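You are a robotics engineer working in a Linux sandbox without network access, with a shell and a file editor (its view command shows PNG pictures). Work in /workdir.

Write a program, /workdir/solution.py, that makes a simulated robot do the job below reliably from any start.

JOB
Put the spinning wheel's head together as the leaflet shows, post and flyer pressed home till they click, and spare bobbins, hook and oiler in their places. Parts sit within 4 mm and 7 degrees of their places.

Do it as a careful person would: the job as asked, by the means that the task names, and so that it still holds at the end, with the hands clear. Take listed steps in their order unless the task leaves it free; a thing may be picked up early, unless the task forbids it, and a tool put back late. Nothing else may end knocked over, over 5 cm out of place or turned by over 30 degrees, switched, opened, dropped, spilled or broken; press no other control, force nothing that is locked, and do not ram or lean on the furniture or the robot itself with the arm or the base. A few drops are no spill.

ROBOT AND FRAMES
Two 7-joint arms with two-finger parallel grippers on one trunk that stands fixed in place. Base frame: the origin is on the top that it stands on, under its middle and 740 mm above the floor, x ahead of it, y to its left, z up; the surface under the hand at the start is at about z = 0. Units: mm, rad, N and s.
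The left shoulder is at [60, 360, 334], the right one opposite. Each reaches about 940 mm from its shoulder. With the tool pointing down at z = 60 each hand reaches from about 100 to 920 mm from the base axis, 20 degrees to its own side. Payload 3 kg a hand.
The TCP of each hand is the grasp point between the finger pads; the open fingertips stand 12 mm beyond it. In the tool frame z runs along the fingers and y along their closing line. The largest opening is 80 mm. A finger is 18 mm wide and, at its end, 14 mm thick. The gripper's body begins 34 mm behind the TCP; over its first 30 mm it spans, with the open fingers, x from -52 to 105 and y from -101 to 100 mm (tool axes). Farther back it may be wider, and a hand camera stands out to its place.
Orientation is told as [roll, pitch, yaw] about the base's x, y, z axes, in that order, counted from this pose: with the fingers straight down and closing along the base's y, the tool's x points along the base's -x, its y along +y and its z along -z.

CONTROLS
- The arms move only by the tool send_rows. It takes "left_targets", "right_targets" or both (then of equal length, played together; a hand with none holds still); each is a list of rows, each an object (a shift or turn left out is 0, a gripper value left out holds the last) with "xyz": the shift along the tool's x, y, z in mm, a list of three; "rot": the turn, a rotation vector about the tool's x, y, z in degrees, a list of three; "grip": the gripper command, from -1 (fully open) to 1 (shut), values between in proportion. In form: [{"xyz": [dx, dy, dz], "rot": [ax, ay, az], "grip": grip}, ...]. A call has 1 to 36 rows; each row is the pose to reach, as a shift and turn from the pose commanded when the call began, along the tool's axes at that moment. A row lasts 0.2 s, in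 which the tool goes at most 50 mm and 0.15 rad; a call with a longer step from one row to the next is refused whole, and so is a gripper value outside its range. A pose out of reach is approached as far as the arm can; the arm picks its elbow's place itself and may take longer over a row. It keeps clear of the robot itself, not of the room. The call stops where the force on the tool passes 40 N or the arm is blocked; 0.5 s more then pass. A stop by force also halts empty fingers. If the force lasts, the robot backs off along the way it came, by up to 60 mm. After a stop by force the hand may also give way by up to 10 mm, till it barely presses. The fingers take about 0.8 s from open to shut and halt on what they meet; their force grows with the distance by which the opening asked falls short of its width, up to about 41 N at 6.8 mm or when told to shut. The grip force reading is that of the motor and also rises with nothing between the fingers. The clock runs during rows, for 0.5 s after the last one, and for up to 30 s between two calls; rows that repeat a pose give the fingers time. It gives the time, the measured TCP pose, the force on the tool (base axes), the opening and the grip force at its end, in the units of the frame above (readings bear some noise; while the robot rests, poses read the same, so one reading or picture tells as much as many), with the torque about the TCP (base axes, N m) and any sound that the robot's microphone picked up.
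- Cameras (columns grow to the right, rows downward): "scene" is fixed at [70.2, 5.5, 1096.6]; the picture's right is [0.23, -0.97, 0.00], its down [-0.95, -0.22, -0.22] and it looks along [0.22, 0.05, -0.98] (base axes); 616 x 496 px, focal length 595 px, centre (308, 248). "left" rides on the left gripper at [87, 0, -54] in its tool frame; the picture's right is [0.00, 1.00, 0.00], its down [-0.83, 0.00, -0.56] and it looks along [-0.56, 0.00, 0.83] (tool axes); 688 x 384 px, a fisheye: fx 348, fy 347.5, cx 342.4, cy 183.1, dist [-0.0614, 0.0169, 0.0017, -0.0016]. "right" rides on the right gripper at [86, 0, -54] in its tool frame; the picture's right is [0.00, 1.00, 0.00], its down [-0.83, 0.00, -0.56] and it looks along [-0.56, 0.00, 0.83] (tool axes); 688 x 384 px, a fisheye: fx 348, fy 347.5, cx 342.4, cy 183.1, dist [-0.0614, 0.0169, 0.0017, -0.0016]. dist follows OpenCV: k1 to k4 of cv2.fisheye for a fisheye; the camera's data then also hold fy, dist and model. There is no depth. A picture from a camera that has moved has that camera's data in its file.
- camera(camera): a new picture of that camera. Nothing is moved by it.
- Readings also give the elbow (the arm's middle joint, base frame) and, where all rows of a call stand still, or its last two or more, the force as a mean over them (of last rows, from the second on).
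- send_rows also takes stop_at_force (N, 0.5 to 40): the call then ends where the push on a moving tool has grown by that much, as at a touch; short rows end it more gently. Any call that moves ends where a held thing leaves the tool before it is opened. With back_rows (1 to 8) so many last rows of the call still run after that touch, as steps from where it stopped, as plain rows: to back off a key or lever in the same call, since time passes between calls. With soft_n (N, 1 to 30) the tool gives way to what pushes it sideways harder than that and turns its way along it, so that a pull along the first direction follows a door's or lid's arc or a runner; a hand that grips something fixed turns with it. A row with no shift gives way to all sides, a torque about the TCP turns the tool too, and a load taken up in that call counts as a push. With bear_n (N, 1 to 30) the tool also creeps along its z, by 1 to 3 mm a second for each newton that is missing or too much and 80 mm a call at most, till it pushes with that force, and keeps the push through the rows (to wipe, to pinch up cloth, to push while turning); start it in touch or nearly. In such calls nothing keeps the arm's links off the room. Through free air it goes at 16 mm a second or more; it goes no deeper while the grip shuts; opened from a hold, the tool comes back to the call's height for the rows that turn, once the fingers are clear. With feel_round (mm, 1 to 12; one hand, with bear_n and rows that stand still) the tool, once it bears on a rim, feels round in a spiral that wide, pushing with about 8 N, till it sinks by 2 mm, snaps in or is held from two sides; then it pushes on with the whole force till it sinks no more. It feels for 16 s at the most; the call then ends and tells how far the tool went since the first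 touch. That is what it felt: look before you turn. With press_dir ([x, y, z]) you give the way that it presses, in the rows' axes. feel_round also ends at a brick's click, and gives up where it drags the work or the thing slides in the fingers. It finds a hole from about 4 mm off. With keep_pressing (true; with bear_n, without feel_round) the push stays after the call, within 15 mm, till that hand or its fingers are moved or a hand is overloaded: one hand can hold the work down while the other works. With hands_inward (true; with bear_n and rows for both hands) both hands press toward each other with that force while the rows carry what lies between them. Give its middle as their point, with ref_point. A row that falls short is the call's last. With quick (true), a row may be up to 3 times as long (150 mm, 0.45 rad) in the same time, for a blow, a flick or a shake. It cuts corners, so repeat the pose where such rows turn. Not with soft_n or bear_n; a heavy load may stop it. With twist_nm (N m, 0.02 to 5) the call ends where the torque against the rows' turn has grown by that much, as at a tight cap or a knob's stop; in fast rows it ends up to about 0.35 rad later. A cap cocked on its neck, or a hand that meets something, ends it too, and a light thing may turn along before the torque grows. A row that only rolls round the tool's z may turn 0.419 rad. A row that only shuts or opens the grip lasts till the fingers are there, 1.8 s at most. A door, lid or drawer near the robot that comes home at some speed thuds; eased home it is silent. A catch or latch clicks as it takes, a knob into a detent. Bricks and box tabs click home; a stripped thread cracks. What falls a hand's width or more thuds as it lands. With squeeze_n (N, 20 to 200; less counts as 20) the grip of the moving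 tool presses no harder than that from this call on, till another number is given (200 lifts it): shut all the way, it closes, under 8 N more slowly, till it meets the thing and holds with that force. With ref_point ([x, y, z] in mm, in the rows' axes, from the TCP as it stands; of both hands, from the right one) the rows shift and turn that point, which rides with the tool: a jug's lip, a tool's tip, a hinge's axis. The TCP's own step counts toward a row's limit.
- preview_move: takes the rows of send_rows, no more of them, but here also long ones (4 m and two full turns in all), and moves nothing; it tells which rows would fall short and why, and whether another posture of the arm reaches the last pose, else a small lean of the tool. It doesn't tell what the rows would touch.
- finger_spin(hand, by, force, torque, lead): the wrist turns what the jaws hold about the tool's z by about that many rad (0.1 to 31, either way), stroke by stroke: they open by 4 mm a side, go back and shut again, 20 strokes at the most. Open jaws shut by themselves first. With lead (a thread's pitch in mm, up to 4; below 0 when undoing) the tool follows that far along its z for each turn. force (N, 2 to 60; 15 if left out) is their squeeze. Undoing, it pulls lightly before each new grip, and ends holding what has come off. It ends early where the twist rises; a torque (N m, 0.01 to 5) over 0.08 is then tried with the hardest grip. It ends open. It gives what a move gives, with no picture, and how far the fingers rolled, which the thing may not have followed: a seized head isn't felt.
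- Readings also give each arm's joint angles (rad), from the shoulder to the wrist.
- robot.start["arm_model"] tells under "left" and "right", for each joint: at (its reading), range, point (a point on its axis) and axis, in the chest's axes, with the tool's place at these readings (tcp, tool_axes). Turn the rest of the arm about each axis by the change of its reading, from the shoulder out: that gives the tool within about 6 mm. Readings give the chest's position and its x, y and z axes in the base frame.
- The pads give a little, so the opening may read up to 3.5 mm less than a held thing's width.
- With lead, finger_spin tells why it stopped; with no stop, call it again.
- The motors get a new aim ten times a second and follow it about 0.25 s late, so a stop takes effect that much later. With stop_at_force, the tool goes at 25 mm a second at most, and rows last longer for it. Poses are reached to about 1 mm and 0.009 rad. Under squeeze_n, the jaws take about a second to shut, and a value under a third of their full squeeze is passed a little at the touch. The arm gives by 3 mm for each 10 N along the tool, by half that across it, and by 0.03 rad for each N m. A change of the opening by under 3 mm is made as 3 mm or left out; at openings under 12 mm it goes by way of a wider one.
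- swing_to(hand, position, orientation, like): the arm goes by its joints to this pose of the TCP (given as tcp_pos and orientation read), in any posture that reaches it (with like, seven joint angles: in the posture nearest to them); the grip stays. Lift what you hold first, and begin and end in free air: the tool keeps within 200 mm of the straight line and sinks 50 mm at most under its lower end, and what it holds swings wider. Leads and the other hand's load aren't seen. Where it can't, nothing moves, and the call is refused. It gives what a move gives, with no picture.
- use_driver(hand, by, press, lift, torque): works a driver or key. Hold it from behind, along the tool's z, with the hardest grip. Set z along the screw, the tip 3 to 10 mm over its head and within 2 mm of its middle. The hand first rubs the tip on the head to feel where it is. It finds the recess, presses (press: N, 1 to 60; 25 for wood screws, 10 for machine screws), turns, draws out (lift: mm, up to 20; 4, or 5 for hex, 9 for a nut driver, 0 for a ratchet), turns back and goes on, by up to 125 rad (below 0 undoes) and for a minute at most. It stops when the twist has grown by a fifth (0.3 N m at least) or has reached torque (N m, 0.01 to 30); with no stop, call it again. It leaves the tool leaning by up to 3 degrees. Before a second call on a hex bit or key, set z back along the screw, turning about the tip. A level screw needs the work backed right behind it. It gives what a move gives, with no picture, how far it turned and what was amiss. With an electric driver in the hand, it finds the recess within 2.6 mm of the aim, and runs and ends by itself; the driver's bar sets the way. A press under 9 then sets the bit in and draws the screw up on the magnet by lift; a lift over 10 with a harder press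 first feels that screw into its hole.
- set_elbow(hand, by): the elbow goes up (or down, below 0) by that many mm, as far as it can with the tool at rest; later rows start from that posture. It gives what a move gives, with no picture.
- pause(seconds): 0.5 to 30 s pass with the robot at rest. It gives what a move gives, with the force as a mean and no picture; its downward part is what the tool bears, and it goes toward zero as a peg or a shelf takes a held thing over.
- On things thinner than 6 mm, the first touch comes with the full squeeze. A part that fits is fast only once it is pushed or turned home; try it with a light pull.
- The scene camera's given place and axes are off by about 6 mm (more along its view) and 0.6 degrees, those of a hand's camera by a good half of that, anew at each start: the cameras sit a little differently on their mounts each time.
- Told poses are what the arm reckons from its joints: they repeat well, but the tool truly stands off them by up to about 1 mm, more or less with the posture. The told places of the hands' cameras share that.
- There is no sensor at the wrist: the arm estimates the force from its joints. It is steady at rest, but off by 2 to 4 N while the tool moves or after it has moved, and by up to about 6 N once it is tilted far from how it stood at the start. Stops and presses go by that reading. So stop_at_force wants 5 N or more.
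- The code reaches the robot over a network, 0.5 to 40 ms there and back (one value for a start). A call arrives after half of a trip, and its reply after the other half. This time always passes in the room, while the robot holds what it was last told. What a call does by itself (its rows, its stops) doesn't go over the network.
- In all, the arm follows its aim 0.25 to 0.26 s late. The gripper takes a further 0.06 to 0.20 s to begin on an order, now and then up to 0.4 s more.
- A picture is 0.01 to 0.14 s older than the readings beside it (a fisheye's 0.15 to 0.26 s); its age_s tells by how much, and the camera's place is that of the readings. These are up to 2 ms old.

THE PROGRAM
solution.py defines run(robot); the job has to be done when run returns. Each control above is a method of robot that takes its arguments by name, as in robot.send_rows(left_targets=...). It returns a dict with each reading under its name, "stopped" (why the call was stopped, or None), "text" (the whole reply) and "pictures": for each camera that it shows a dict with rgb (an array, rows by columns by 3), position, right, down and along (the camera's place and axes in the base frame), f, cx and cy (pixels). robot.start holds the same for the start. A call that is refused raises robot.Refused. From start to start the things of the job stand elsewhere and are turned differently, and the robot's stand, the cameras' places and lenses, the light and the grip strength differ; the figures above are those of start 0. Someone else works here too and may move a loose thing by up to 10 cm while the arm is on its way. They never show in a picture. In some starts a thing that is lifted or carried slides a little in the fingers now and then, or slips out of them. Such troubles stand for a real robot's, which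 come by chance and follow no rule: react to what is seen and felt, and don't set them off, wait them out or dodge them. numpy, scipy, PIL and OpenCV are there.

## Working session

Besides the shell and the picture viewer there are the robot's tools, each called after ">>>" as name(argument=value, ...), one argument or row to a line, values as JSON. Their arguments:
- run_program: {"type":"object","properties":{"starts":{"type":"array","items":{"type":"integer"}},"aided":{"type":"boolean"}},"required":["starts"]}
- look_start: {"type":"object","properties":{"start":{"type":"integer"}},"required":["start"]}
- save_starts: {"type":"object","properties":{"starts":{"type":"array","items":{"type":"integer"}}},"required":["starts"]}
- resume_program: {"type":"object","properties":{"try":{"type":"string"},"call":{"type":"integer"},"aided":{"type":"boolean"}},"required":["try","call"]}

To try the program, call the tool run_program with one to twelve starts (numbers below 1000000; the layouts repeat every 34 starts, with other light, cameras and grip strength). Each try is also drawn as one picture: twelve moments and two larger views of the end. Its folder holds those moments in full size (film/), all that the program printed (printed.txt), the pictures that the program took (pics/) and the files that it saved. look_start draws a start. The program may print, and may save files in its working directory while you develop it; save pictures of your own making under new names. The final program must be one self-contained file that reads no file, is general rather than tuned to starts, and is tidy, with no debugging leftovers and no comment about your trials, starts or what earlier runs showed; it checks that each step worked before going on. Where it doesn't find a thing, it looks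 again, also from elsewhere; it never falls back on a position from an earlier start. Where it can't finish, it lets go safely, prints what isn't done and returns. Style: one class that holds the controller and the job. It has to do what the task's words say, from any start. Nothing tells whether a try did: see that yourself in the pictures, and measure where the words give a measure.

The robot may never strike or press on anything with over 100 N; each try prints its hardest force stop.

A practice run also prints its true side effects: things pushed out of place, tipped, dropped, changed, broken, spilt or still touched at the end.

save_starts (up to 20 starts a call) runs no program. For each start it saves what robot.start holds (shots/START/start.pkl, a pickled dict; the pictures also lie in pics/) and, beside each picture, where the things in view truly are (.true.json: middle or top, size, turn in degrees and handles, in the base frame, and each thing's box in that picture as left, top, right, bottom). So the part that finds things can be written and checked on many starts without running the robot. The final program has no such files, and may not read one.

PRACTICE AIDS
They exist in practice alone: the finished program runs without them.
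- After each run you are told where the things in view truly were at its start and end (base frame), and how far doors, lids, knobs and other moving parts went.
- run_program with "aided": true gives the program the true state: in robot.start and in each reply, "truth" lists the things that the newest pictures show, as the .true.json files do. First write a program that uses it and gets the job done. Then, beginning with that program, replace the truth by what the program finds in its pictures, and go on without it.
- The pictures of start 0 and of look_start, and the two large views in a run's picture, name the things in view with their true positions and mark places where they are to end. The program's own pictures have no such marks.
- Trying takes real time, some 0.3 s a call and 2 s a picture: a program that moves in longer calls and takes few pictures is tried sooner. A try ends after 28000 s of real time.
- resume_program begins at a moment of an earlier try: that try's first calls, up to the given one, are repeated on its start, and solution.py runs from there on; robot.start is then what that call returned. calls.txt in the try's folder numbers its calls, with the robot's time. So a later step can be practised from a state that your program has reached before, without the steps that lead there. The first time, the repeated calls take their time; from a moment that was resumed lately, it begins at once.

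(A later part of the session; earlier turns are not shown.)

```bash
cd /workdir/my; cat src/4_arm.py src/5_job.py
```

```text
# ---------------------------------------------------------------- the arms

HANDS = 'left', 'right'
POINTING_DOWN = np.diag([-1.0, 1.0, -1.0])
CAMERA_MOUNT = frame((86.6, 0, -53.9), (-0.5624, 0, 0.8269), Y)

# Link lengths (along, offset, twist in quarter turns) and how each arm counts its joints.
LINKS = (0, 0, 0), (0, 0, -1), (0, 316, 1), (82.5, 0, 1), (-82.5, 384, -1), (0, 0, 1), (88, 207, 1)
JOINT_SIGN = {'left': np.array([-1, 1, -1, -1, -1, -1, -1.0]), 'right': np.array([1, 1, 1, -1, 1, -1, 1.0])}
JOINT_ZERO = np.array([0, 0, 0, 0, 0, np.pi, np.pi])

# Balls (link, x, y, z, radius) that cover an arm from the shoulder to the wrist.
ARM_BALLS = np.array([
    (0, 0, -65, 0, 60), (0, 0, -25, -60, 60), (0, 0, 0, -120, 60), (0, 0, 0, -170, 60),
    (1, 0, 0, 25, 58), (1, 0, 0, 70, 58), (1, 0, -65, 30, 58), (1, 0, -120, 0, 58), (1, 0, -170, 0, 58),
    (2, 0, 0, -110, 60), (2, 20, 10, -60, 56), (2, 82, 55, 0, 56), (2, 82, 20, 0, 56),
    (3, 0, 0, 20, 56), (3, 0, 0, 55, 56), (3, -45, 35, 25, 56), (3, -82, 70, 0, 58), (3, -82, 110, 0, 58),
    (4, 0, 0, -225, 58), (4, 0, 45, -180, 48), (4, 0, 80, -135, 34), (4, 0, 85, -95, 36), (4, 0, 85, -55, 40),
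    (4, 0, 75, 0, 54), (4, 0, 45, 0, 54),
    (5, 0, 0, 0, 52), (5, 45, 10, 0, 52), (5, 88, 35, 0, 48), (5, 88, -10, 0, 48),
    (6, 0, 0, -160, 47), (6, 0, 0, -135, 47),
    (6, 40, 40, -128, 24), (6, 40, -40, -128, 24), (6, -40, 40, -128, 24), (6, -40, -40, -128, 24)], float)
ARM_LINK = ARM_BALLS[:, 0].astype(int)

HAND_BODY = [box((-21, 21), (-103, 103), (-110, -34), 'robot'), box((-54, -21), (-15, 15), (-82, -43), 'black')]
HAND_BALLS = np.array(
    [(x, y, -40, 6) for x in (-15, 15) for y in np.linspace(-97, 97, 19)]
    + [(x, y, z, 7) for x in (-15, 15) for y in (-96, 96) for z in (-54, -70)]
    + [(0, y, z, r) for y in np.linspace(-80, 80, 9) for z, r in ((-55, 22), (-88, 27))]
    + [(x, y, z, 5) for x in (-49, -34) for y in (-10, 10) for z in (-48, -62, -77)] + [(-40, 0, -60, 16)]
    + [(x, y, z, 4.5) for x, z in ((75.5, -62.5), (84, -57), (92.5, -52), (98, -59.5), (103, -67.5)) for y in (-10, 0, 10)]
    + [(89, 0, -69, 16), (68, 0, -79, 9), (50, 0, -86, 9), (32, 0, -92, 12)], float)

HAND_HULL = np.array([(0, y, -70, 42) for y in (-68, -23, 23, 68)] + [(0, y, -8, 24) for y in (-40, 0, 40)]
                     + [(94, 0, -65, 24), (-36, 0, -62, 26)], float)

# The table, the wall behind it, the camera's mast and the arms' feet.
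ROOM = ([box((-70, 800), (-3000, 3000), (-100, 0), 'table'), box((745, 900), (-3000, 3000), (-100, 2000), 'wall'),
         rod(0, 75, 50, 'robot'), box((-110, 78), (-30, 30), (70, 105), 'robot'),
         rod(0, 900, 20, 'robot', at=shift(z=95) @ turn(Y, -12))]
        + [rod(0, 300, 60, 'robot', at=shift(60, y)) for y in (-360, 360)]
        + [rod(0, 130, 76, 'robot', at=shift(60, y)) for y in (-360, 360)]
        + [box((-98, 60), (y - 97, y + 97), (0, 110), 'robot') for y in (-360, 360)])
TRUNK = pack([(np.eye(4), ROOM[2:])])


def finger_balls(width):
    section = (3.2, 9, 3), (7, 9, 3), (11, 9, 3), (3.2, 2, 3), (11, 2, 3), (3.2, -4, 3), (11, -4, 3), \
        (14, -11, 4.5), (18, -18, 5), (20, -27, 6.5)
    return np.array([(x * (max(r + 5, 9.2) - r), side * (width / 2 + y), z, r)
                     for side in (-1, 1) for x in (-1, 0, 1) for y, z, r in section])


def finger_solids(width):
    solids = []
    for side in (np.eye(4), turn(Z, 180)):
        at = side @ shift(y=width / 2)
        solids += [box((-9, 9), (0, 9), (-6, 12), 'black', at=at), box((-9, 9), (9, 14), (-6, 12), 'robot', at=at),
                   box((-11, 11), (-6, 6), (-12, 10), 'robot', at=at @ shift(0, 15, -11) @ turn(X, 32)),
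                   box((-11, 11), (12, 27), (-36, -17), 'robot', at=at)]
    return solids


def link_poses(arm, joints):
    """The poses (n, 7, 4, 4) of an arm's links; the last is the tool's."""
    q = np.atleast_2d(joints) * arm.sign + JOINT_ZERO
    cos, sin = np.cos(q)[..., None], np.sin(q)[..., None]
    x, y, z, p = (np.tile(v, (len(q), 1)) for v in (X, Y, Z, arm.shoulder))
    poses = np.zeros((len(q), 7, 4, 4))
    poses[..., 3, 3] = 1
    for i, (along, offset, quarter) in enumerate(LINKS):
        if quarter:
            y, z = quarter * z, -quarter * y
        p = p + along * x + offset * z
        x, y = cos[:, i] * x + sin[:, i] * y, cos[:, i] * y - sin[:, i] * x
        poses[:, i, :3] = np.stack([x, y, z, p], -1)
    return poses


def postures(arm, tools, count=72):
    """All joint sets (n, k, 7) that reach the tool poses, and each one's room to its limits."""
    def dot(a, b):
        return np.sum(a * b, -1)

    last = np.linspace(arm.low[6], arm.high[6], count + 2)[1:-1] * arm.sign[6] + JOINT_ZERO[6]
    tx, ty, tz, tp = (tools[:, None, :3, i] for i in range(4))
    x6 = np.cos(last)[:, None] * tx - np.sin(last)[:, None] * ty
    wrist = tp - 207 * tz - 88 * x6 - arm.shoulder
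    a, b = 384 * 316 - 82.5 ** 2, 82.5 * 700
    sets = []
    with np.errstate(invalid='ignore'):
        q4 = -np.arctan2(b, a) - np.arccos((dot(wrist, wrist) - 316 ** 2 - 384 ** 2 - 2 * 82.5 ** 2) / (2 * np.hypot(a, b)))
        c4, s4 = np.cos(q4)[..., None], np.sin(q4)[..., None]
        across, along = 316 * s4 + 82.5 * c4 - 82.5, 316 * c4 - 82.5 * s4 + 384
        wx, wy = dot(wrist, x6), dot(wrist, -tz)
        for wrist_side in (1, -1):
            q6 = np.arctan2(wx, wy) + wrist_side * np.arccos(along[..., 0] / np.hypot(wx, wy))
            c6, s6 = np.cos(q6)[..., None], np.sin(q6)[..., None]
            y4, x5 = s6 * x6 - c6 * tz, c6 * x6 + s6 * tz
            x4 = (wrist - along * y4) / across
            q5 = np.arctan2(-dot(x5, np.cross(x4, y4)), dot(x5, x4))
            x3, z3 = c4 * x4 - s4 * y4, s4 * x4 + c4 * y4
            for lean in (1, -1):
                q2, q1 = lean * np.arccos(z3[..., 2]), np.arctan2(lean * z3[..., 1], lean * z3[..., 0])
                ahead = x3[..., 0] * np.cos(q1) + x3[..., 1] * np.sin(q1)
                q3 = np.arctan2(x3[..., 1] * np.cos(q1) - x3[..., 0] * np.sin(q1), ahead * np.cos(q2) - x3[..., 2] * np.sin(q2))
                sets.append(np.stack([q1, q2, q3, q4, q5, q6, np.broadcast_to(last, q1.shape)], -1))
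    middle = (arm.low + arm.high) / 2
    joints = ((np.concatenate(sets, 1) - JOINT_ZERO) * arm.sign - middle + np.pi) % (2 * np.pi) - np.pi + middle
    room = np.minimum(joints - arm.low, arm.high - joints).min(-1)
    return joints, np.nan_to_num(room, nan=-1.0)


def apart(a, b):
    """How far two postures are from each other."""
    return np.linalg.norm((a - b) * (1.0, 1.0, 0.8, 0.8, 0.4, 0.4, 0.25), axis=-1)


def strain(arm, joints):
    """How awkward postures are: near a limit, stretched out, or with the elbow far round."""
    room = np.minimum(joints - arm.low, arm.high - joints)
    return (np.sum(np.maximum(0.45 - room, 0) ** 2, -1) * 12 + 6 * np.maximum(1.2 - joints[..., 3], 0) ** 2
            + 0.15 * joints[..., 2] ** 2 + 0.12 * joints[..., 4] ** 2 + 0.1 * joints[..., 0] ** 2)


def follow(arm, joints, tools):
    """The joint sets by which an arm runs through tool poses with least motion, or None."""
    q, path = np.array(joints, float), []
    for goal in tools:
        for _ in range(8):
            links = link_poses(arm, q)[0]
            error = np.r_[goal[:3, 3] - links[6, :3, 3],
                          300 * Rotation.from_matrix(goal[:3, :3] @ links[6, :3, :3].T).as_rotvec()]
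            if np.abs(error).max() < 0.3:
                break
            axes = links[:, :3, 2] * arm.sign[:, None]
            J = np.c_[np.cross(axes, links[6, :3, 3] - links[:, :3, 3]), 300 * axes].T
            q = q + np.clip(J.T @ np.linalg.solve(J @ J.T + 25 * np.eye(6), error), -0.3, 0.3)
        else:
            return None
        path.append(q)


def relax(arm, joints):
    """The least awkward posture near the given one that holds the tool in the same pose."""
    tool = link_poses(arm, joints)[:, 6]
    q, room = (a[0] for a in postures(arm, tool, 500))
    near = (room > 0.02) & (np.abs(q - joints).max(1) < 0.3)
    return q[near][np.argmin(strain(arm, q[near]))] if near.any() else joints


def arm_balls(links):
    """Centres (n, m, 3) of an arm's balls, from its link poses."""
    at = links[:, ARM_LINK]
    return np.einsum('nmij,mj->nmi', at[..., :3, :3], ARM_BALLS[:, 1:4]) + at[..., :3, 3]


def ball_gaps(centres, radii, others, other_radii):
    """Least gap between two sets of balls, for each of n postures."""
    spans = np.linalg.norm(centres[:, :, None] - others[:, None], axis=-1)
    return (spans - radii[:, None] - other_radii).min((1, 2))


def shortened(chain, advance):
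    """A chain of postures without its first one and without those that can be skipped."""
    way = []
    while len(chain) > 1:
        chain = chain[next(k for k in range(len(chain) - 1, 0, -1) if k == 1 or advance(chain[0], chain[k]) is chain[k]):]
        way.append(chain[0])
    return way


def subdivide(poses, step=15.0, degrees=5.0):
    """Poses in short steps along straight lines through the given ones, the first left out."""
    fine = []
    for A, B in zip(poses, poses[1:]):
        change = untwist(inverse(A) @ B)
        count = int(max(np.linalg.norm(change[:3]) / step, np.degrees(np.linalg.norm(change[3:])) / degrees)) + 1
        fine += [A @ twist(change * (i + 1) / count) for i in range(count)]
    return fine
# ---------------------------------------------------------------- the job

MOUNT_SIGMA = np.array([3, 3, 3, 0.006, 0.006, 0.006])
TOOL_SIGMA = np.array([0.4, 0.4, 0.4, 0.0008, 0.0008, 0.0008])
TABLE = (0, 730), (-1000, 1200)
SWEEP = (('left', 700, 180), ('left', 350, 180), ('left', 100, 0), ('left', 520, 0),
         ('right', -420, 180), ('right', -60, 180), ('right', -250, 0))
SEEN, SURE = 0.3, 0.3
PROBES = [[(0, 0)], [(0, 0)], 1.3 * ANY_ROLL[::4, :2, 0], 2.6 * ANY_ROLL[::2, :2, 0]]
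RESTING = np.array([0.0, -0.5, -1.2, 2.05, -0.5, 1.4, -0.8])
TIGHTEST_ELBOW = 3.0

Station = namedtuple('Station', 'arm path joints cost index')


class Setback(Exception):
    """A step did not work."""


class NoPlan(Setback):
    """A step could not be planned."""


class Job:
    def __init__(self, robot):
        self.robot = robot
        self.random = np.random.default_rng(0)
        self.mount = {camera: np.eye(4) for camera in HANDS + ('scene',)}
        self.table_tint = {}
        self.at = {}
        self.on = {}
        self.clicked = False
        self.lost_at = np.array([350.0, 0, 0])
        self.keep_out = []
        self.top = TABLE
        self.first_base = None
        self.arms = {}
        for hand in HANDS:
            model = robot.start['arm_model'][hand]
            low, high = np.array(model['range']).T
            high[3] = min(high[3], TIGHTEST_ELBOW)
            self.arms[hand] = SimpleNamespace(
                hand=hand, sign=JOINT_SIGN[hand], low=low, high=high, aim=None, load=None, hold=None, grip=None, way_out=[],
                shoulder=np.add(model['point'][0], robot.start['chest position']))
        self.note(robot.start)

    # ------------------------------------------------------------ the controls

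    def note(self, reply):
        """Take over the readings of a reply."""
        self.reply = reply
        self.clicked |= any(sound in str(reply.get('heard')) for sound in ('snap', 'click'))
        for hand, arm in self.arms.items():
            arm.tool = shift(*reply[hand + '_tcp_pos'])
            arm.tool[:3, :3] = Rotation.from_euler('xyz', reply[hand + '_orientation']).as_matrix() @ POINTING_DOWN
            arm.joints = np.array(reply[hand + '_joint angles'])
            arm.width = reply[hand + '_gripper_width']
            arm.force = np.array(reply.get(hand + '_mean force', reply[hand + '_wrist_force']))
            if arm.aim is None:
                arm.aim = arm.tool
        for arm in self.arms.values():
            if arm.load and arm.width < max(arm.hold.width - 6, 0.4 * arm.hold.width):
                name, arm.load, self.lost_at = arm.load, None, spot(arm.tool)
                raise Setback(f'the {name} slipped out of the fingers')

    def other(self, arm):
        return self.arms[HANDS[arm.hand == 'left']]

    def send(self, arm, poses, step=30.0, **options):
        """Run the tool along straight lines through the poses; tell why it stopped early, if it did."""
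        poses = subdivide([arm.aim] + list(poses), step, 7.0)
        for i in range(0, len(poses), 35):
            changes = [untwist(inverse(arm.aim) @ T) for T in poses[i:i + 35]]
            rows = [{'xyz': c[:3].tolist(), 'rot': np.degrees(c[3:]).tolist()} for c in changes + changes[-1:]]
            self.note(self.robot.send_rows(**{arm.hand + '_targets': rows}, **options))
            arm.aim = poses[i:i + 35][-1]
            if self.reply['stopped'] or np.linalg.norm(spot(arm.aim) - spot(arm.tool)) > 8:
                arm.aim = arm.tool
                return self.reply['stopped'] or 'fell short'
        return None

    def jaws(self, arm, width, **options):
        self.note(self.robot.send_rows(**{arm.hand + '_targets': [{'grip': 1 - width / 40}] * 2}, **options))

    def swing(self, arm, joints, halvings=2):
        """Go to a posture by the joints; a refused swing is tried in halves."""
        tool = link_poses(arm, joints)[0, 6]
        try:
            self.note(self.robot.swing_to(
                hand=arm.hand, position=spot(tool).tolist(), like=joints.tolist(),
                orientation=Rotation.from_matrix(tool[:3, :3] @ POINTING_DOWN).as_euler('xyz').tolist()))
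        except self.robot.Refused:
            if not halvings:
                raise
            self.swing(arm, (arm.joints + joints) / 2, halvings - 1)
            self.swing(arm, joints, halvings - 1)
        arm.aim = arm.tool
        if self.reply['stopped'] or np.linalg.norm(spot(tool) - spot(arm.tool)) > 8:
            raise Setback(f'the {arm.hand} arm was stopped on its way')

    # ------------------------------------------------------------ keeping clear

    def obstacles(self, without=()):
        things = [(T, MODELS[name].solids) for name, T in self.at.items() if name not in without]
        return pack([(np.eye(4), ROOM + self.keep_out)] + things)

    def tool_balls(self, width, load=None, grip=None):
        """Balls in the tool's frame that cover the hand and what it holds."""
        balls = [HAND_BALLS, finger_balls(width)]
        if load:
            held = fill(MODELS[load].solids, 9)
            balls.append(np.c_[carry(grip, held[:, :3]), held[:, 3]])
        return np.vstack(balls)

    def hull(self, links, extra=np.zeros((0, 4))):
        """Coarse balls of a whole arm with its hand: centres for each posture, and radii."""
        hand = np.vstack([HAND_HULL, extra])
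        return np.concatenate([arm_balls(links), carry(links[:, 6], hand[:, :3])], 1), np.r_[ARM_BALLS[:, 4], hand[:, 3]]

    def arm_gaps(self, arm, links, solids, partner=None, extra=np.zeros((0, 4))):
        """Least gap of an arm's links to the things, to itself and to the other arm in the postures `partner`."""
        centres, radii = self.hull(links, extra)
        link = np.r_[ARM_LINK, np.full(len(radii) - len(ARM_LINK), 7)]
        moving, upper, lower = (link > 1) & (link < 7), link < 3, link > 4
        gaps = np.minimum(clearance(solids, centres[:, moving], radii[moving]),
                          ball_gaps(centres[:, upper], radii[upper], centres[:, lower], radii[lower]))
        hand = np.vstack([HAND_BALLS[::2], finger_balls(30)[::7]])
        gaps = np.minimum(gaps, clearance(TRUNK, carry(links[:, 6], hand[:, :3]), hand[:, 3], 62) - 22)
        gaps = np.minimum(gaps, clearance(TRUNK, centres[:, moving & lower], radii[moving & lower], 52) - 12)
        forearm = (link == 4) & (np.r_[ARM_BALLS[:, 3], np.zeros(len(radii) - len(ARM_LINK))] < -100)
        gaps = np.minimum(gaps, 15 + ball_gaps(centres[:, forearm], radii[forearm], centres[:, link == 7], radii[link == 7]))
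        if partner is not None:
            for others in self.hull(link_poses(self.other(arm), partner))[0]:
                gaps = np.minimum(gaps, ball_gaps(centres, radii, others[None], radii[:len(others)]) - 20)
        return gaps

    def screen(self, arm, paths, costs, balls, solids, margin):
        """The costs of tool paths (n, k, 4, 4): endless where the hand would touch something or cannot reach."""
        costs = np.array(costs, float)
        for k in reversed(range(paths.shape[1])):
            live = np.flatnonzero(np.isfinite(costs))
            gap = clearance(solids, carry(paths[live, k], balls[:, :3]), balls[:, 3], margin + 10)
            costs[live] += np.where(gap > margin, 3 / paths.shape[1] * (1 - (gap - margin) / 10) ** 2, np.inf)
        for k in {0, paths.shape[1] - 1}:
            live = np.flatnonzero(np.isfinite(costs))
            q, room = postures(arm, paths[live, k], 36)
            costs[live] += 0.15 * np.where(room > 0.04, strain(arm, q), np.inf).min(1)
        return costs

    def stations(self, arm, paths, costs, balls, solids, margin=2.0, partner=RESTING):
        """The clear and reachable ones among tool paths, each with a posture to begin in, the best first."""
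        costs = self.screen(arm, paths, costs, balls, solids, margin)
        live, middle, rated = np.flatnonzero(np.isfinite(costs)), (2 * paths.shape[1]) // 3, []
        q, room = postures(arm, paths[live, middle])
        awkward = np.where(room > 0.06, strain(arm, q), np.inf)
        for _ in range(4 if len(paths) > 100 else 8):
            rows = np.flatnonzero(np.isfinite(awkward).any(1))
            if not len(rows):
                break
            index = np.argmin(awkward[rows], 1)
            trial = q[rows, index]
            gap = self.arm_gaps(arm, link_poses(arm, trial), solids, partner)
            rating = (costs[live[rows]] + awkward[rows, index] + 2 * (1 - gap / 40) ** 2
                      + 0.2 * apart(trial, arm.joints))
            rated += [(rating[i], live[rows[i]], trial[i]) for i in np.flatnonzero(gap > 7)]
            awkward[rows] = np.where(np.abs(q[rows] - trial[:, None]).max(-1) < 0.3, np.inf, awkward[rows])
        done = []
        for cost, i, trial in sorted(rated, key=lambda r: r[0])[:30]:
            if all(i != k or (len(paths) < 8 and apart(trial, q) > 0.35) for k, q in done):
                joints = self.lead_in(arm, paths[i], middle, trial, solids, partner)
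                if joints is not None:
                    done.append((i, trial))
                    yield Station(arm, paths[i], joints, cost, i)

    def lead_in(self, arm, path, middle, joints, solids, partner):
        """The posture at a path's first pose from which the arm runs clear along it, by way of the given posture."""
        for q in (relax(arm, joints), joints):
            ways = [follow(arm, q, [part[0]] + subdivide(part, 25)) for part in (path[middle:], path[middle::-1])]
            if all(way is not None for way in ways):
                way = np.vstack(ways)
                if np.minimum(way - arm.low, arm.high - way).min() > 0.04:
                    if self.arm_gaps(arm, link_poses(arm, way), solids, partner).min() > 5:
                        return way[-1]
        return None

    def passage(self, arm, ends, partner, care):
        """A function that tells how far the way between two postures is clear; it asks for less room near a route's ends."""
        solids, balls = self.obstacles(), self.tool_balls(arm.width, arm.load, arm.grip)
        extra = balls[len(HAND_BALLS) + len(finger_balls(0)):][::6] + (0, 0, 0, 8)

        def measure(joints):
            links = link_poses(arm, joints)
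            centres = carry(links[:, 6], balls[:, :3])
            return np.c_[clearance(solids, centres, balls[:, 3]), self.arm_gaps(arm, links, solids, partner, extra),
                         (centres[..., 2] - balls[:, 3]).min(1)], spot(links[:, 6])

        end_gaps, end_tips = measure(ends)

        def advance(a, b):
            marks = carry(link_poses(arm, np.linspace(a, b, 7))[:, 6], [(0, 0, -250), (110, 100, 0), (-110, -100, 0)])
            line = np.linspace(a, b, int(np.linalg.norm(np.diff(marks, axis=0), axis=-1).sum(0).max() / 16) + 3)
            for i in range(1, len(line), 12):
                gaps, tips = measure(line[i:i + 12])
                away = np.linalg.norm(tips[:, None] - end_tips, axis=-1)[..., None]
                needed = (end_gaps - (2, 2, 10) + care * away * (0.15, 0.05, 0.25)).min(1)
                clear = (gaps > np.minimum(needed, (12, 6, 20) + care * np.array((16, 12, 110)))).all(1)
                if not clear.all():
                    return line[i + np.argmin(clear) - 1]
            return b

        return advance

    def route(self, arm, goal, partner):
        """Postures that lead clear of everything to the goal, or None; a tree of them is grown from either end."""
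        ends = np.array([arm.joints, goal])
        trees = [[[end]] for end in ends]
        for trial in range(400):
            if trial % 100 == 0:
                advance = self.passage(arm, ends, partner, 1 - trial / 350)
                if advance(arm.joints, goal) is goal:
                    return [goal]
            side = trial % 2 if trial < 40 else int(self.random.random() * sum(map(len, trees)) < len(trees[0]))
            if trial < 8 or self.random.random() < 0.6:
                chain = trees[side][0 if trial < 8 else self.random.integers(len(trees[side]))]
                tool, stray = link_poses(arm, chain[-1])[0, 6], min(trial // 2 / 6, 1) * self.random.normal(0, (50, 50, 50, 0.2, 0.2, 0.3))
                way = follow(arm, chain[-1], subdivide([tool, shift(z=150 if trial < 8 else 60) @ tool @ twist(stray)], 80, 20))
                target = chain[-1] if way is None else way[-1] + self.random.normal(0, 0.04 * (trial > 8), 7)
            else:
                target = self.random.dirichlet((1, 1, 0.4)) @ [*ends, RESTING] + self.random.normal(0, 0.2 + trial / 500, 7)
                target[1] -= 0.3
                chain = min(trees[side], key=lambda chain: apart(chain[-1], target) + 0.2 * len(chain))
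            target = np.clip(target, arm.low + 0.06, arm.high - 0.06)
            node = advance(chain[-1], target)
            if apart(node, chain[-1]) > 0.06:
                chain = chain + [node if node is target else 0.8 * node + 0.2 * chain[-1]]
                trees[side].append(chain)
                for other in sorted(trees[1 - side], key=lambda other: apart(other[-1], node) - self.random.random())[:2]:
                    if advance(chain[-1], other[-1]) is other[-1]:
                        return shortened((chain + other[::-1])[::1 - 2 * side], advance)
        return None

    def travel(self, arm, way):
        """Swing through postures, in pieces that each keep the tool near a straight line."""
        for goal in way:
            start = arm.joints
            for count in range(1, 9):
                tips = spot(link_poses(arm, np.linspace(start, goal, 4 * count + 1))[:, 6])
                pieces = np.array([tips[4 * i:4 * i + 5] for i in range(count)])
                chords = np.linspace(pieces[:, 0], pieces[:, 4], 5, axis=1)
                sinks = pieces[:, [0, 4], 2].min(1) - pieces[..., 2].min(1)
                if np.linalg.norm(pieces - chords, axis=-1).max() < 110 and sinks.max() < 30:
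                    break
            for joints in np.linspace(start, goal, count + 1)[1:]:
                self.swing(arm, joints)

    def park(self, arm):
        if np.abs(arm.joints - RESTING).max() > 0.25:
            way = self.route(arm, RESTING, self.other(arm).joints)
            if way is None:
                raise Setback(f'the {arm.hand} arm has no clear way back')
            self.travel(arm, way)

    def go(self, station, beside=False):
        """Bring an arm to the start of a station; the other arm makes room unless it works beside it."""
        arm, other = station.arm, self.other(station.arm)
        if not beside:
            way = np.vstack([np.linspace(arm.joints, station.joints, 8), follow(arm, station.joints, station.path)])
            if ball_gaps(*self.hull(link_poses(arm, way)), *self.hull(link_poses(other, other.joints))).min() < 90:
                self.park(other)
        way = self.route(arm, station.joints, other.joints)
        try:
            self.travel(arm, way or [])
        except self.robot.Refused:
            return False
        return way is not None

    def reach(self, stations, beside=False, width=None):
        """Go to the first of the stations that there is a way to, with the jaws at a width."""
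        for station in islice(stations, 4):
            if width is not None and abs(station.arm.width - width) > 3:
                self.jaws(station.arm, width)
            if self.go(station, beside):
                return station
        raise Setback('there is no clear way there')
```

```bash
cd /workdir/my; cat src/6_see.py src/6_tfind.py
```

```text
    # ------------------------------------------------------------ seeing

    def snap(self, camera):
        """Take a picture, and keep with it how the hands stood."""
        view = read_picture(self.robot.camera(camera=camera)['pictures'][camera])
        view.camera, view.tint = camera, tints(view.rgb)
        if camera not in self.table_tint:
            self.table_tint[camera] = table_tint(view.rgb)
        if camera in HANDS:
            self.arms[camera].tool = view.told @ inverse(CAMERA_MOUNT)
        view.tools = {hand: arm.tool for hand, arm in self.arms.items()}
        view.holds = {hand: (arm.width, arm.load, arm.grip) for hand, arm in self.arms.items()}
        view.links = {hand: link_poses(arm, arm.joints) for hand, arm in self.arms.items()}
        return view

    def bodies(self, view, without=()):
        """The solids that may hide something in a view, in lists with their poses."""
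        placed = [(np.eye(4), ROOM[2:])] + [(T, MODELS[name].solids) for name, T in self.at.items() if name not in without]
        for hand, (width, load, grip) in view.holds.items():
            if 'fingers' not in without:
                placed.append((view.tools[hand], HAND_BODY + finger_solids(width + 1)))
            if load and load not in without:
                placed.append((view.tools[hand] @ grip, MODELS[load].solids))
            if hand != view.camera:
                placed += [(shift(*c), [rod(-r, r, r, 'robot')]) for c, r in zip(arm_balls(view.links[hand])[0], ARM_BALLS[:, 4])]
        return placed

    def viewpoints(self, arms, points, distance, without=(), unlike=(), facing=None, partner=RESTING, beside=None):
        """Stations from which a hand's camera sees the points, from another side than the views `unlike`."""
        middle = points.mean(0)
        sides = [Z] + [spot(turn(Z, a + e) @ turn(Y, e), Z) for e in (20, 38, 56) for a in range(0, 360, 30)]
        eyes = np.array([frame(middle + d * side, -side, X + 0.01 * Y) @ turn(Z, roll) @ turn(X, -3)
                         for d in (distance, 1.3 * distance) for side in sides for roll in range(0, 360, 45)])
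        tools = eyes @ inverse(CAMERA_MOUNT)
        lean = angle(tools[:, :3, 2], -Z)
        eyes, tools, lean = eyes[lean < 62], tools[lean < 62], lean[lean < 62]
        sight = spot(eyes) - middle
        costs = (lean / 60) ** 2 + 3 * (np.linalg.norm(sight, axis=1) / distance - 1)
        costs += 1.5 * (angle(sight, Z if facing is None else facing) / 60) ** 2
        for view in unlike:
            costs += 3 * np.maximum(1 - angle(sight, spot(view.told) - middle) / 45, 0)
            costs += 1.5 * np.maximum(1 - angle(tools[:, :3, 0], view.tools['left' if view.camera == 'scene' else view.camera][:3, 0]) / 100, 0)
        seen = carry(inverse(eyes), points)
        across, down = (np.degrees(np.arctan2(seen[..., i], seen[..., 2])) for i in (0, 1))
        costs += 8 * np.mean((np.abs(across) > 48) | (down < -26) | (down > 15), 1)
        covers = self.obstacles(without) if beside is None else pack([(beside.tool, HAND_BODY + finger_solids(beside.width))])
        places, index = np.unique(spot(eyes).round(), axis=0, return_inverse=True)
        costs += 8 * np.array([hidden(covers, eye, points, 6).mean() for eye in places])[index.ravel()]
        return merge(*(self.stations(arm, tools[:, None], costs, self.tool_balls(arm.width, arm.load, arm.grip),
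                                     self.obstacles(), 25, partner) for arm in arms), key=lambda station: station.cost)

    def eye(self, view):
        return view.told @ self.mount[view.camera]

    def traced(self, view, eye, model, T, blockers, spacing=1.5):
        """The visible outline of a model at a pose: points in the camera's axes, pixels, normals, runs, weights."""
        to_camera = inverse(eye) @ T
        origin = spot(inverse(to_camera))
        middle = np.mean([s.pose[:3, 3] for s in model.solids], 0)
        line = outline(model, origin, spacing * np.linalg.norm(origin - middle) / view.focal[0])
        seen = carry(to_camera, line.points)
        pixels, normals = drawn(view, seen, line.outward @ to_camera[:3, :3].T, line.along @ to_camera[:3, :3].T)
        keep = in_picture(view, pixels) & (seen[:, 2] > 10)
        keep[keep] = ~hidden(pack([(np.eye(4), model.solids)]), origin, line.points[keep], 2.5)
        keep[keep] = ~hidden(blockers, eye[:3, 3], carry(T, line.points[keep]), 2.5)
        return SimpleNamespace(points=line.points[keep], seen=seen[keep], pixels=pixels[keep], normals=normals[keep],
                               outward=line.outward[keep], along=line.along[keep], run=line.run[keep], weight=line.weight[keep])

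    def fit(self, items, views, reaches=(5, 3, 2, 1.5), calibrate=False):
        """Move the items until their outlines lie on the edges in the views."""
        cameras = sorted({view.camera for view in views}) if calibrate else []
        sigma = [item.sigma for item in items] + [MOUNT_SIGMA] * len(cameras) + [TOOL_SIGMA * (len(views) > 1)] * len(views)
        sigma = np.maximum(np.concatenate(sigma), 1e-6)
        state = np.zeros(len(sigma))
        state[6 * len(items):6 * (len(items) + len(cameras))] = np.ravel([untwist(self.mount[c]) for c in cameras])
        starts = [item.pose for item in items]
        for reach in reaches:
            rows, misses, weights, owners = [], [], [], []
            self.dbg = []  #DBG
            for v, view in enumerate(views):
                wobble = 6 * (len(items) + len(cameras) + v)
                for i, item in enumerate(items):
                    rides = item.hand == view.camera
                    eye = self.eye(view) @ (np.eye(4) if rides else twist(state[wobble:wobble + 6]))
                    holder = view.tools[item.hand] if item.hand else np.eye(4)
                    line = self.traced(view, eye, item.model, holder @ item.pose, pack(self.bodies(view, item.names)))
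                    if len(line.run) < 8:
                        continue
                    miss, clear = nearest_edges(view, line.pixels, line.normals, line.run, reach)
                    slope = np.stack([np.sum((project(view, line.seen + 0.1 * a) - line.pixels) * line.normals, 1)
                                      for a in (X, Y, Z)], 1) / 0.1
                    J = np.zeros((len(miss), len(state)))
                    to_axes = inverse(holder @ item.axes) @ eye
                    push = slope @ to_axes[:3, :3].T
                    J[:, 6 * i:6 * i + 6] = np.c_[push, np.cross(carry(to_axes, line.seen), push)]
                    by_camera = -np.c_[slope, np.cross(line.seen, slope)]
                    if not rides:
                        J[:, wobble:wobble + 6] = by_camera
                    if calibrate:
                        k = 6 * (len(items) + cameras.index(view.camera))
                        J[:, k:k + 6] = by_camera
                    rows.append(J)
                    misses.append(miss)
                    weights.append(np.c_[line.weight, clear])
                    owners.append(np.full(len(miss), i))
                    self.dbg.append((v, i, line, miss, clear, slope))  #DBG
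            if not rows:
                for item in items:
                    item.support, item.count, item.spread = 0.0, 0, item.sigma
                return
            J, miss, weight, owner = (np.concatenate(a) for a in (rows, misses, weights, owners))
            change = np.zeros(len(state))
            for scale in (0.8 * reach, 0.5 * reach, 0.35 * reach, 0.3 * reach):
                w = 0.25 * weight.prod(1) / (1 + ((miss - J @ change) / scale) ** 2) ** 2
                normal = (J.T * w) @ J + np.diag(sigma ** -2)
                change = np.linalg.solve(normal, (J.T * w) @ miss - state / sigma ** 2)
            state += change
            for i, item in enumerate(items):
                item.pose = item.axes @ twist(state[6 * i:6 * i + 6]) @ inverse(item.axes) @ starts[i]
            for c, camera in enumerate(cameras):
                self.mount[camera] = twist(state[6 * (len(items) + c):][:6])
        spread = np.sqrt(np.diag(np.linalg.inv(normal)))
        on_edge = weight.prod(1) * (np.abs(miss - J @ change) < 1.0)
        for i, item in enumerate(items):
            item.count = weight[owner == i, 0].sum()
            item.support = on_edge[owner == i].sum() / max(item.count, 1)
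            item.spread = spread[6 * i:6 * i + 6]
    # ------------------------------------------------------------ finding

    def group(self, name):
        return [name] + [part for part, (carrier, _) in self.on.items() if carrier == name]

    def model_of(self, name):
        """The model of a thing with all that it carries."""
        return combined([(np.eye(4), MODELS[name])] + [(self.on[part][1], MODELS[part]) for part in self.group(name)[1:]])

    def move(self, name, pose):
        """Note a new pose of a thing, and with it those of the parts that it carries."""
        self.at[name] = pose
        self.at.update({part: pose @ self.on[part][1] for part in self.group(name)[1:]})

    def forget(self, name):
        for thing in self.group(name):
            self.at.pop(thing, None)

    def points_of(self, name):
        return carry(self.at[name], fill(MODELS[name].solids, 30)[:, :3])

    def overhead(self, views, masks, grid, stuff, z):
        """For each view a map of how much the spots at a height look like a stuff, and one of how well it shows them."""
        maps = []
        for view, mask in zip(views, masks):
            points = (spot(inverse(self.eye(view)), (0, 0, z)) + grid @ self.eye(view)[:2, :3]).astype(np.float32)
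            pixels = project(view, points)
            tint = sample(np.dstack([view.tint - self.table_tint[view.camera], mask.astype(np.float32)]), pixels)
            weight = in_picture(view, pixels) * (1 - tint[..., 2]) * view.focal[0] ** 2 / np.sum(points ** 2, -1)
            maps.append((likeness(tint[..., :2], stuff), np.minimum(weight, 2)))
        return np.float32(maps).swapaxes(0, 1)

    def guesses(self, name, model, views, area):
        """The resting poses of a model in an area that best match the colours in the views, with their scores."""
        inner = fill(model.solids, 9)[:, :3]
        size = np.ptp(inner, axis=0).max() + 18
        cell = float(np.clip(size / 30, 3, 8))
        grid = chart(area, cell)
        masks = [silhouettes(view, self.eye(view), self.bodies(view, self.group(name))) for view in views]
        found = []
        for tilt, roll in RESTS[name]:
            rest = resting(model, tilt, roll)
            layers = template(model, rest, cell)
            maps = [self.overhead(views, masks, grid, stuff, z) for stuff, z, _, _ in layers]
            maps = [np.sum(like * weight, 0) / (weight.sum(0) + 0.08) for like, weight in maps]
            is_round = tilt % 180 == 0 and all(s.round for s in model.solids)
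            for yaw in (0,) if is_round else range(0, 360, 6 if size > 200 else 12):
                score = 0
                for (_, _, points, weights), like in zip(layers, maps):
                    cells = np.rint(points @ turn(Z, yaw)[:2, :2].T / cell).astype(int)
                    span = np.abs(cells).max()
                    kernel = np.zeros((2 * span + 1,) * 2, np.float32)
                    np.add.at(kernel, tuple((cells + span).T), weights)
                    score = score + cv2.filter2D(like, -1, kernel, borderType=cv2.BORDER_CONSTANT)
                peaks = np.argwhere((score == cv2.dilate(score, np.ones((9, 9)))) & (score > 0.1))
                found += [(score[i, k], (tilt, roll), shift(*grid[i, k]) @ turn(Z, yaw) @ rest) for i, k in peaks]
        known, kept = self.obstacles(self.group(name)), []
        for score, rest, T in sorted(found, key=lambda guess: -guess[0])[:600]:
            points = carry(T, inner)
            rivals = [np.linalg.norm(points - carry(S, inner), axis=1).max() for _, other, S in kept if other == rest]
            if len(rivals) < 4 and min(rivals, default=size) > 0.45 * size and distances(known, points).min() > -3:
                kept.append((score, rest, T))
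        return [(score, T) for score, _, T in kept if score > 0.5 * kept[0][0]]

    def find(self, name, views, area=None, expected=None):
        """Find a thing at rest in some views, together with what it carries; tell how well it matched."""
        model, best = self.model_of(name), None
        guesses = self.guesses(name, model, views, area or self.top)
        if guesses and expected is not None:
            guesses.append((1.3 * guesses[0][0], expected))
        for score, T in guesses:
            item = sought(self.group(name), model, T, (8, 8, 0, 0, 0, 8), shift(*spot(T)))
            shown = self.showing(spot(T), views)
            blur = 6 * shown[-1].focal[0] / np.linalg.norm(spot(shown[-1].told) - spot(T)) * (1 if name in PARTS else 2)
            self.fit([item], shown, np.geomspace(max(blur, 3), 1.8, 4))
            item.rating = np.sqrt(score) * item.support * item.count / (item.count + 25)
            self.dbg_found.append((score, item))  #DBG
            if best is None or item.rating > best.rating:
                best = item
        if best is None or best.rating < 0.15:
            return 0.0
        self.move(name, best.pose)
        return best.rating

    def showing(self, point, views):
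        """The three views that show a point largest."""
        def size(view):
            seen = spot(inverse(self.eye(view)), point)
            return in_picture(view, project(view, seen), 10) * view.focal[0] / np.linalg.norm(seen)
        return sorted(views, key=size)[-3:]

    def calibrate(self, views):
        """Match the large things and the cameras' places on their mounts together."""
        names = ['base', *SEATS, 'red bobbin', 'green bobbin']
        items = [sought([name], MODELS[name], self.at[name], (15, 15, 0, 0, 0, 3), shift(*spot(self.at[name]))) for name in names]
        self.fit(items, views, (12, 8, 5, 3, 2, 1.5), calibrate=True)
        for name, item in zip(names[:3], items):
            self.move(name, item.pose)

    def map_table(self, views):
        """Find how far the table reaches, and fence off the leaflets and whatever else is not of this job."""
        cell, self.keep_out = 10, []
        grid = chart(TABLE, cell)
        masks = [silhouettes(view, self.eye(view), self.bodies(view)) for view in views]
        like, weight = self.overhead(views, masks, grid, 'table', 0)
        bare = np.max(like * (weight > 0.05), 0) > 0.5
        sides = grid[0, ndimage.binary_opening(bare, np.ones((5, 3))).any(0), 1]
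        self.top = TABLE[0], (sides.min(), sides.max() + cell)
        other = ~bare & (weight.max(0) > 0.1) & (grid[..., 1] > sides.min()) & (grid[..., 1] < sides.max() - 30)
        paper = np.max(self.overhead(views, masks, grid, 'paper', 0)[0] * (weight > 0.05), 0) > 0.5
        sheets, count = ndimage.label(ndimage.binary_opening(ndimage.binary_closing(other & paper, np.ones((3, 3))), np.ones((3, 3))))
        for label in range(1, count + 1):
            sheet = sheets == label
            columns = np.flatnonzero(sheet.any(0))
            x, y = grid[np.argmax(sheet[:, columns], 0), columns].T
            if len(columns) > 15 and np.median(x) > 350:
                slope, offset = theilslopes(x, y)[:2]
                ends = np.array([(offset + slope * v - cell, v, 0) for v in y[np.abs(x - offset - slope * y) < 2 * cell][[0, -1]]])
                self.keep_out += easel(frame(ends.mean(0), Z, (1, -slope, 0)), np.linalg.norm(ends[1] - ends[0]) + 3 * cell)
        things = pack([(np.eye(4), ROOM[2:] + self.keep_out)] + [(T, MODELS[name].solids) for name, T in self.at.items()])
        other &= distances(things, np.c_[grid.reshape(-1, 2), np.full(other.size, 10)]).min(1).reshape(other.shape) > 15
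        blobs, _ = ndimage.label(ndimage.uniform_filter((other & (grid[..., 0] > 100)).astype(float), 8) > 0.72)
        for label in np.flatnonzero(np.bincount(blobs.ravel()) > 30)[1:]:
            middle, (length, width), yaw = cv2.minAreaRect(grid[blobs == label])
            self.keep_out.append(slab(length + 70, width + 70, 105, 'other', at=shift(*middle) @ turn(Z, yaw)))
        self.dbg_map = bare, other, paper  #DBG

    def sweep(self, second=False):
        """Views from high above all along the table; a second sweep takes them from other places."""
        views = []
        for hand, y, roll in SWEEP:
            arm = self.arms[hand]
            options = [(ahead, up, more) for ahead in (0, 40, 80) for up in (0, 50) for more in (0, 20, -20)]
            tools = np.array([frame((330 + ahead + 50 * second, y + 120 * second, 470 + up), -Z, Y) @ turn(Z, roll + more)
                              for ahead, up, more in options]) @ inverse(CAMERA_MOUNT)
            costs = np.abs(options) @ (1 / 40, 1 / 50, 1 / 10)
            with suppress(Setback):
                if not arm.load:
                    self.reach(self.stations(arm, tools[:, None], costs, self.tool_balls(arm.width), self.obstacles(), 20))
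                    views.append(self.snap(hand))
        return views + [self.snap('scene')]

    def look(self, points, distance, unlike=(), arms=None, without=(), facing=None):
        """A view of some points from a free hand."""
        arms = arms or [arm for arm in self.arms.values() if not arm.load]
        return self.snap(self.reach(self.viewpoints(arms, points, distance, without, unlike, facing)).arm.hand)

    def survey(self):
        """Find all things, and learn how the cameras sit."""
        self.on = {part: (board, T) for board, seats in SEATS.items() for part, T in seats.items()}
        self.keep_out = [box((0, 800), (-2000, 2000), (0, 170), 'other'), box((470, 800), (-2000, 2000), (0, 280), 'other')]
        views, unknown = [], self.keep_out
        for second in (False, True):
            self.keep_out = unknown
            views += self.sweep(second)
            self.keep_out = []
            if all([name in self.at or self.find(name, views) for name in ('base', *SEATS)]):
                break
        else:
            raise Setback('the base or a board is not to be seen')
        self.calibrate(views)
        self.map_table(views)
        loose = [name for name in PARTS if name not in self.on]
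        for name in loose:
            self.find(name, views)
        for hand, board in (('right', 'bobbin board'), ('left', 'spindle board')):
            close = []
            for name in ('base', board, 'base'):
                with suppress(Setback):
                    close.append(self.look(self.points_of(name), 250, close, [self.arms[hand]], self.group(name)))
            views += close
        self.calibrate(views)
        self.map_table(views)
        for name in loose:
            self.locate(name, views)

    def locate(self, name, views=()):
        """Find a thing and make sure of it from close by, going on to further views until it is found."""
        last = spot(self.at[name]) if name in self.at else self.lost_at
        self.on.pop(name, None)
        self.forget(name)
        views = list(views)
        for attempt in range(4):
            if attempt == 0 and not views:
                with suppress(Setback):
                    views.append(self.look(last * (1, 1, 0) + 110 * np.array([X, Y, -X, -Y]), 400))
            elif attempt > 1:
                views += self.sweep(attempt > 2)
            if views and self.find(name, views):
                points, close = self.points_of(name), []
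                for _ in range(2):
                    with suppress(Setback):
                        close.append(self.look(points, 200 if name in PARTS else 300, close, without=self.group(name)))
                    if not close or self.find(name, close, around(points, 30), self.at[name]) > SURE:
                        return
                views += close
                self.forget(name)
        raise Setback(f'the {name} is not to be found')
```

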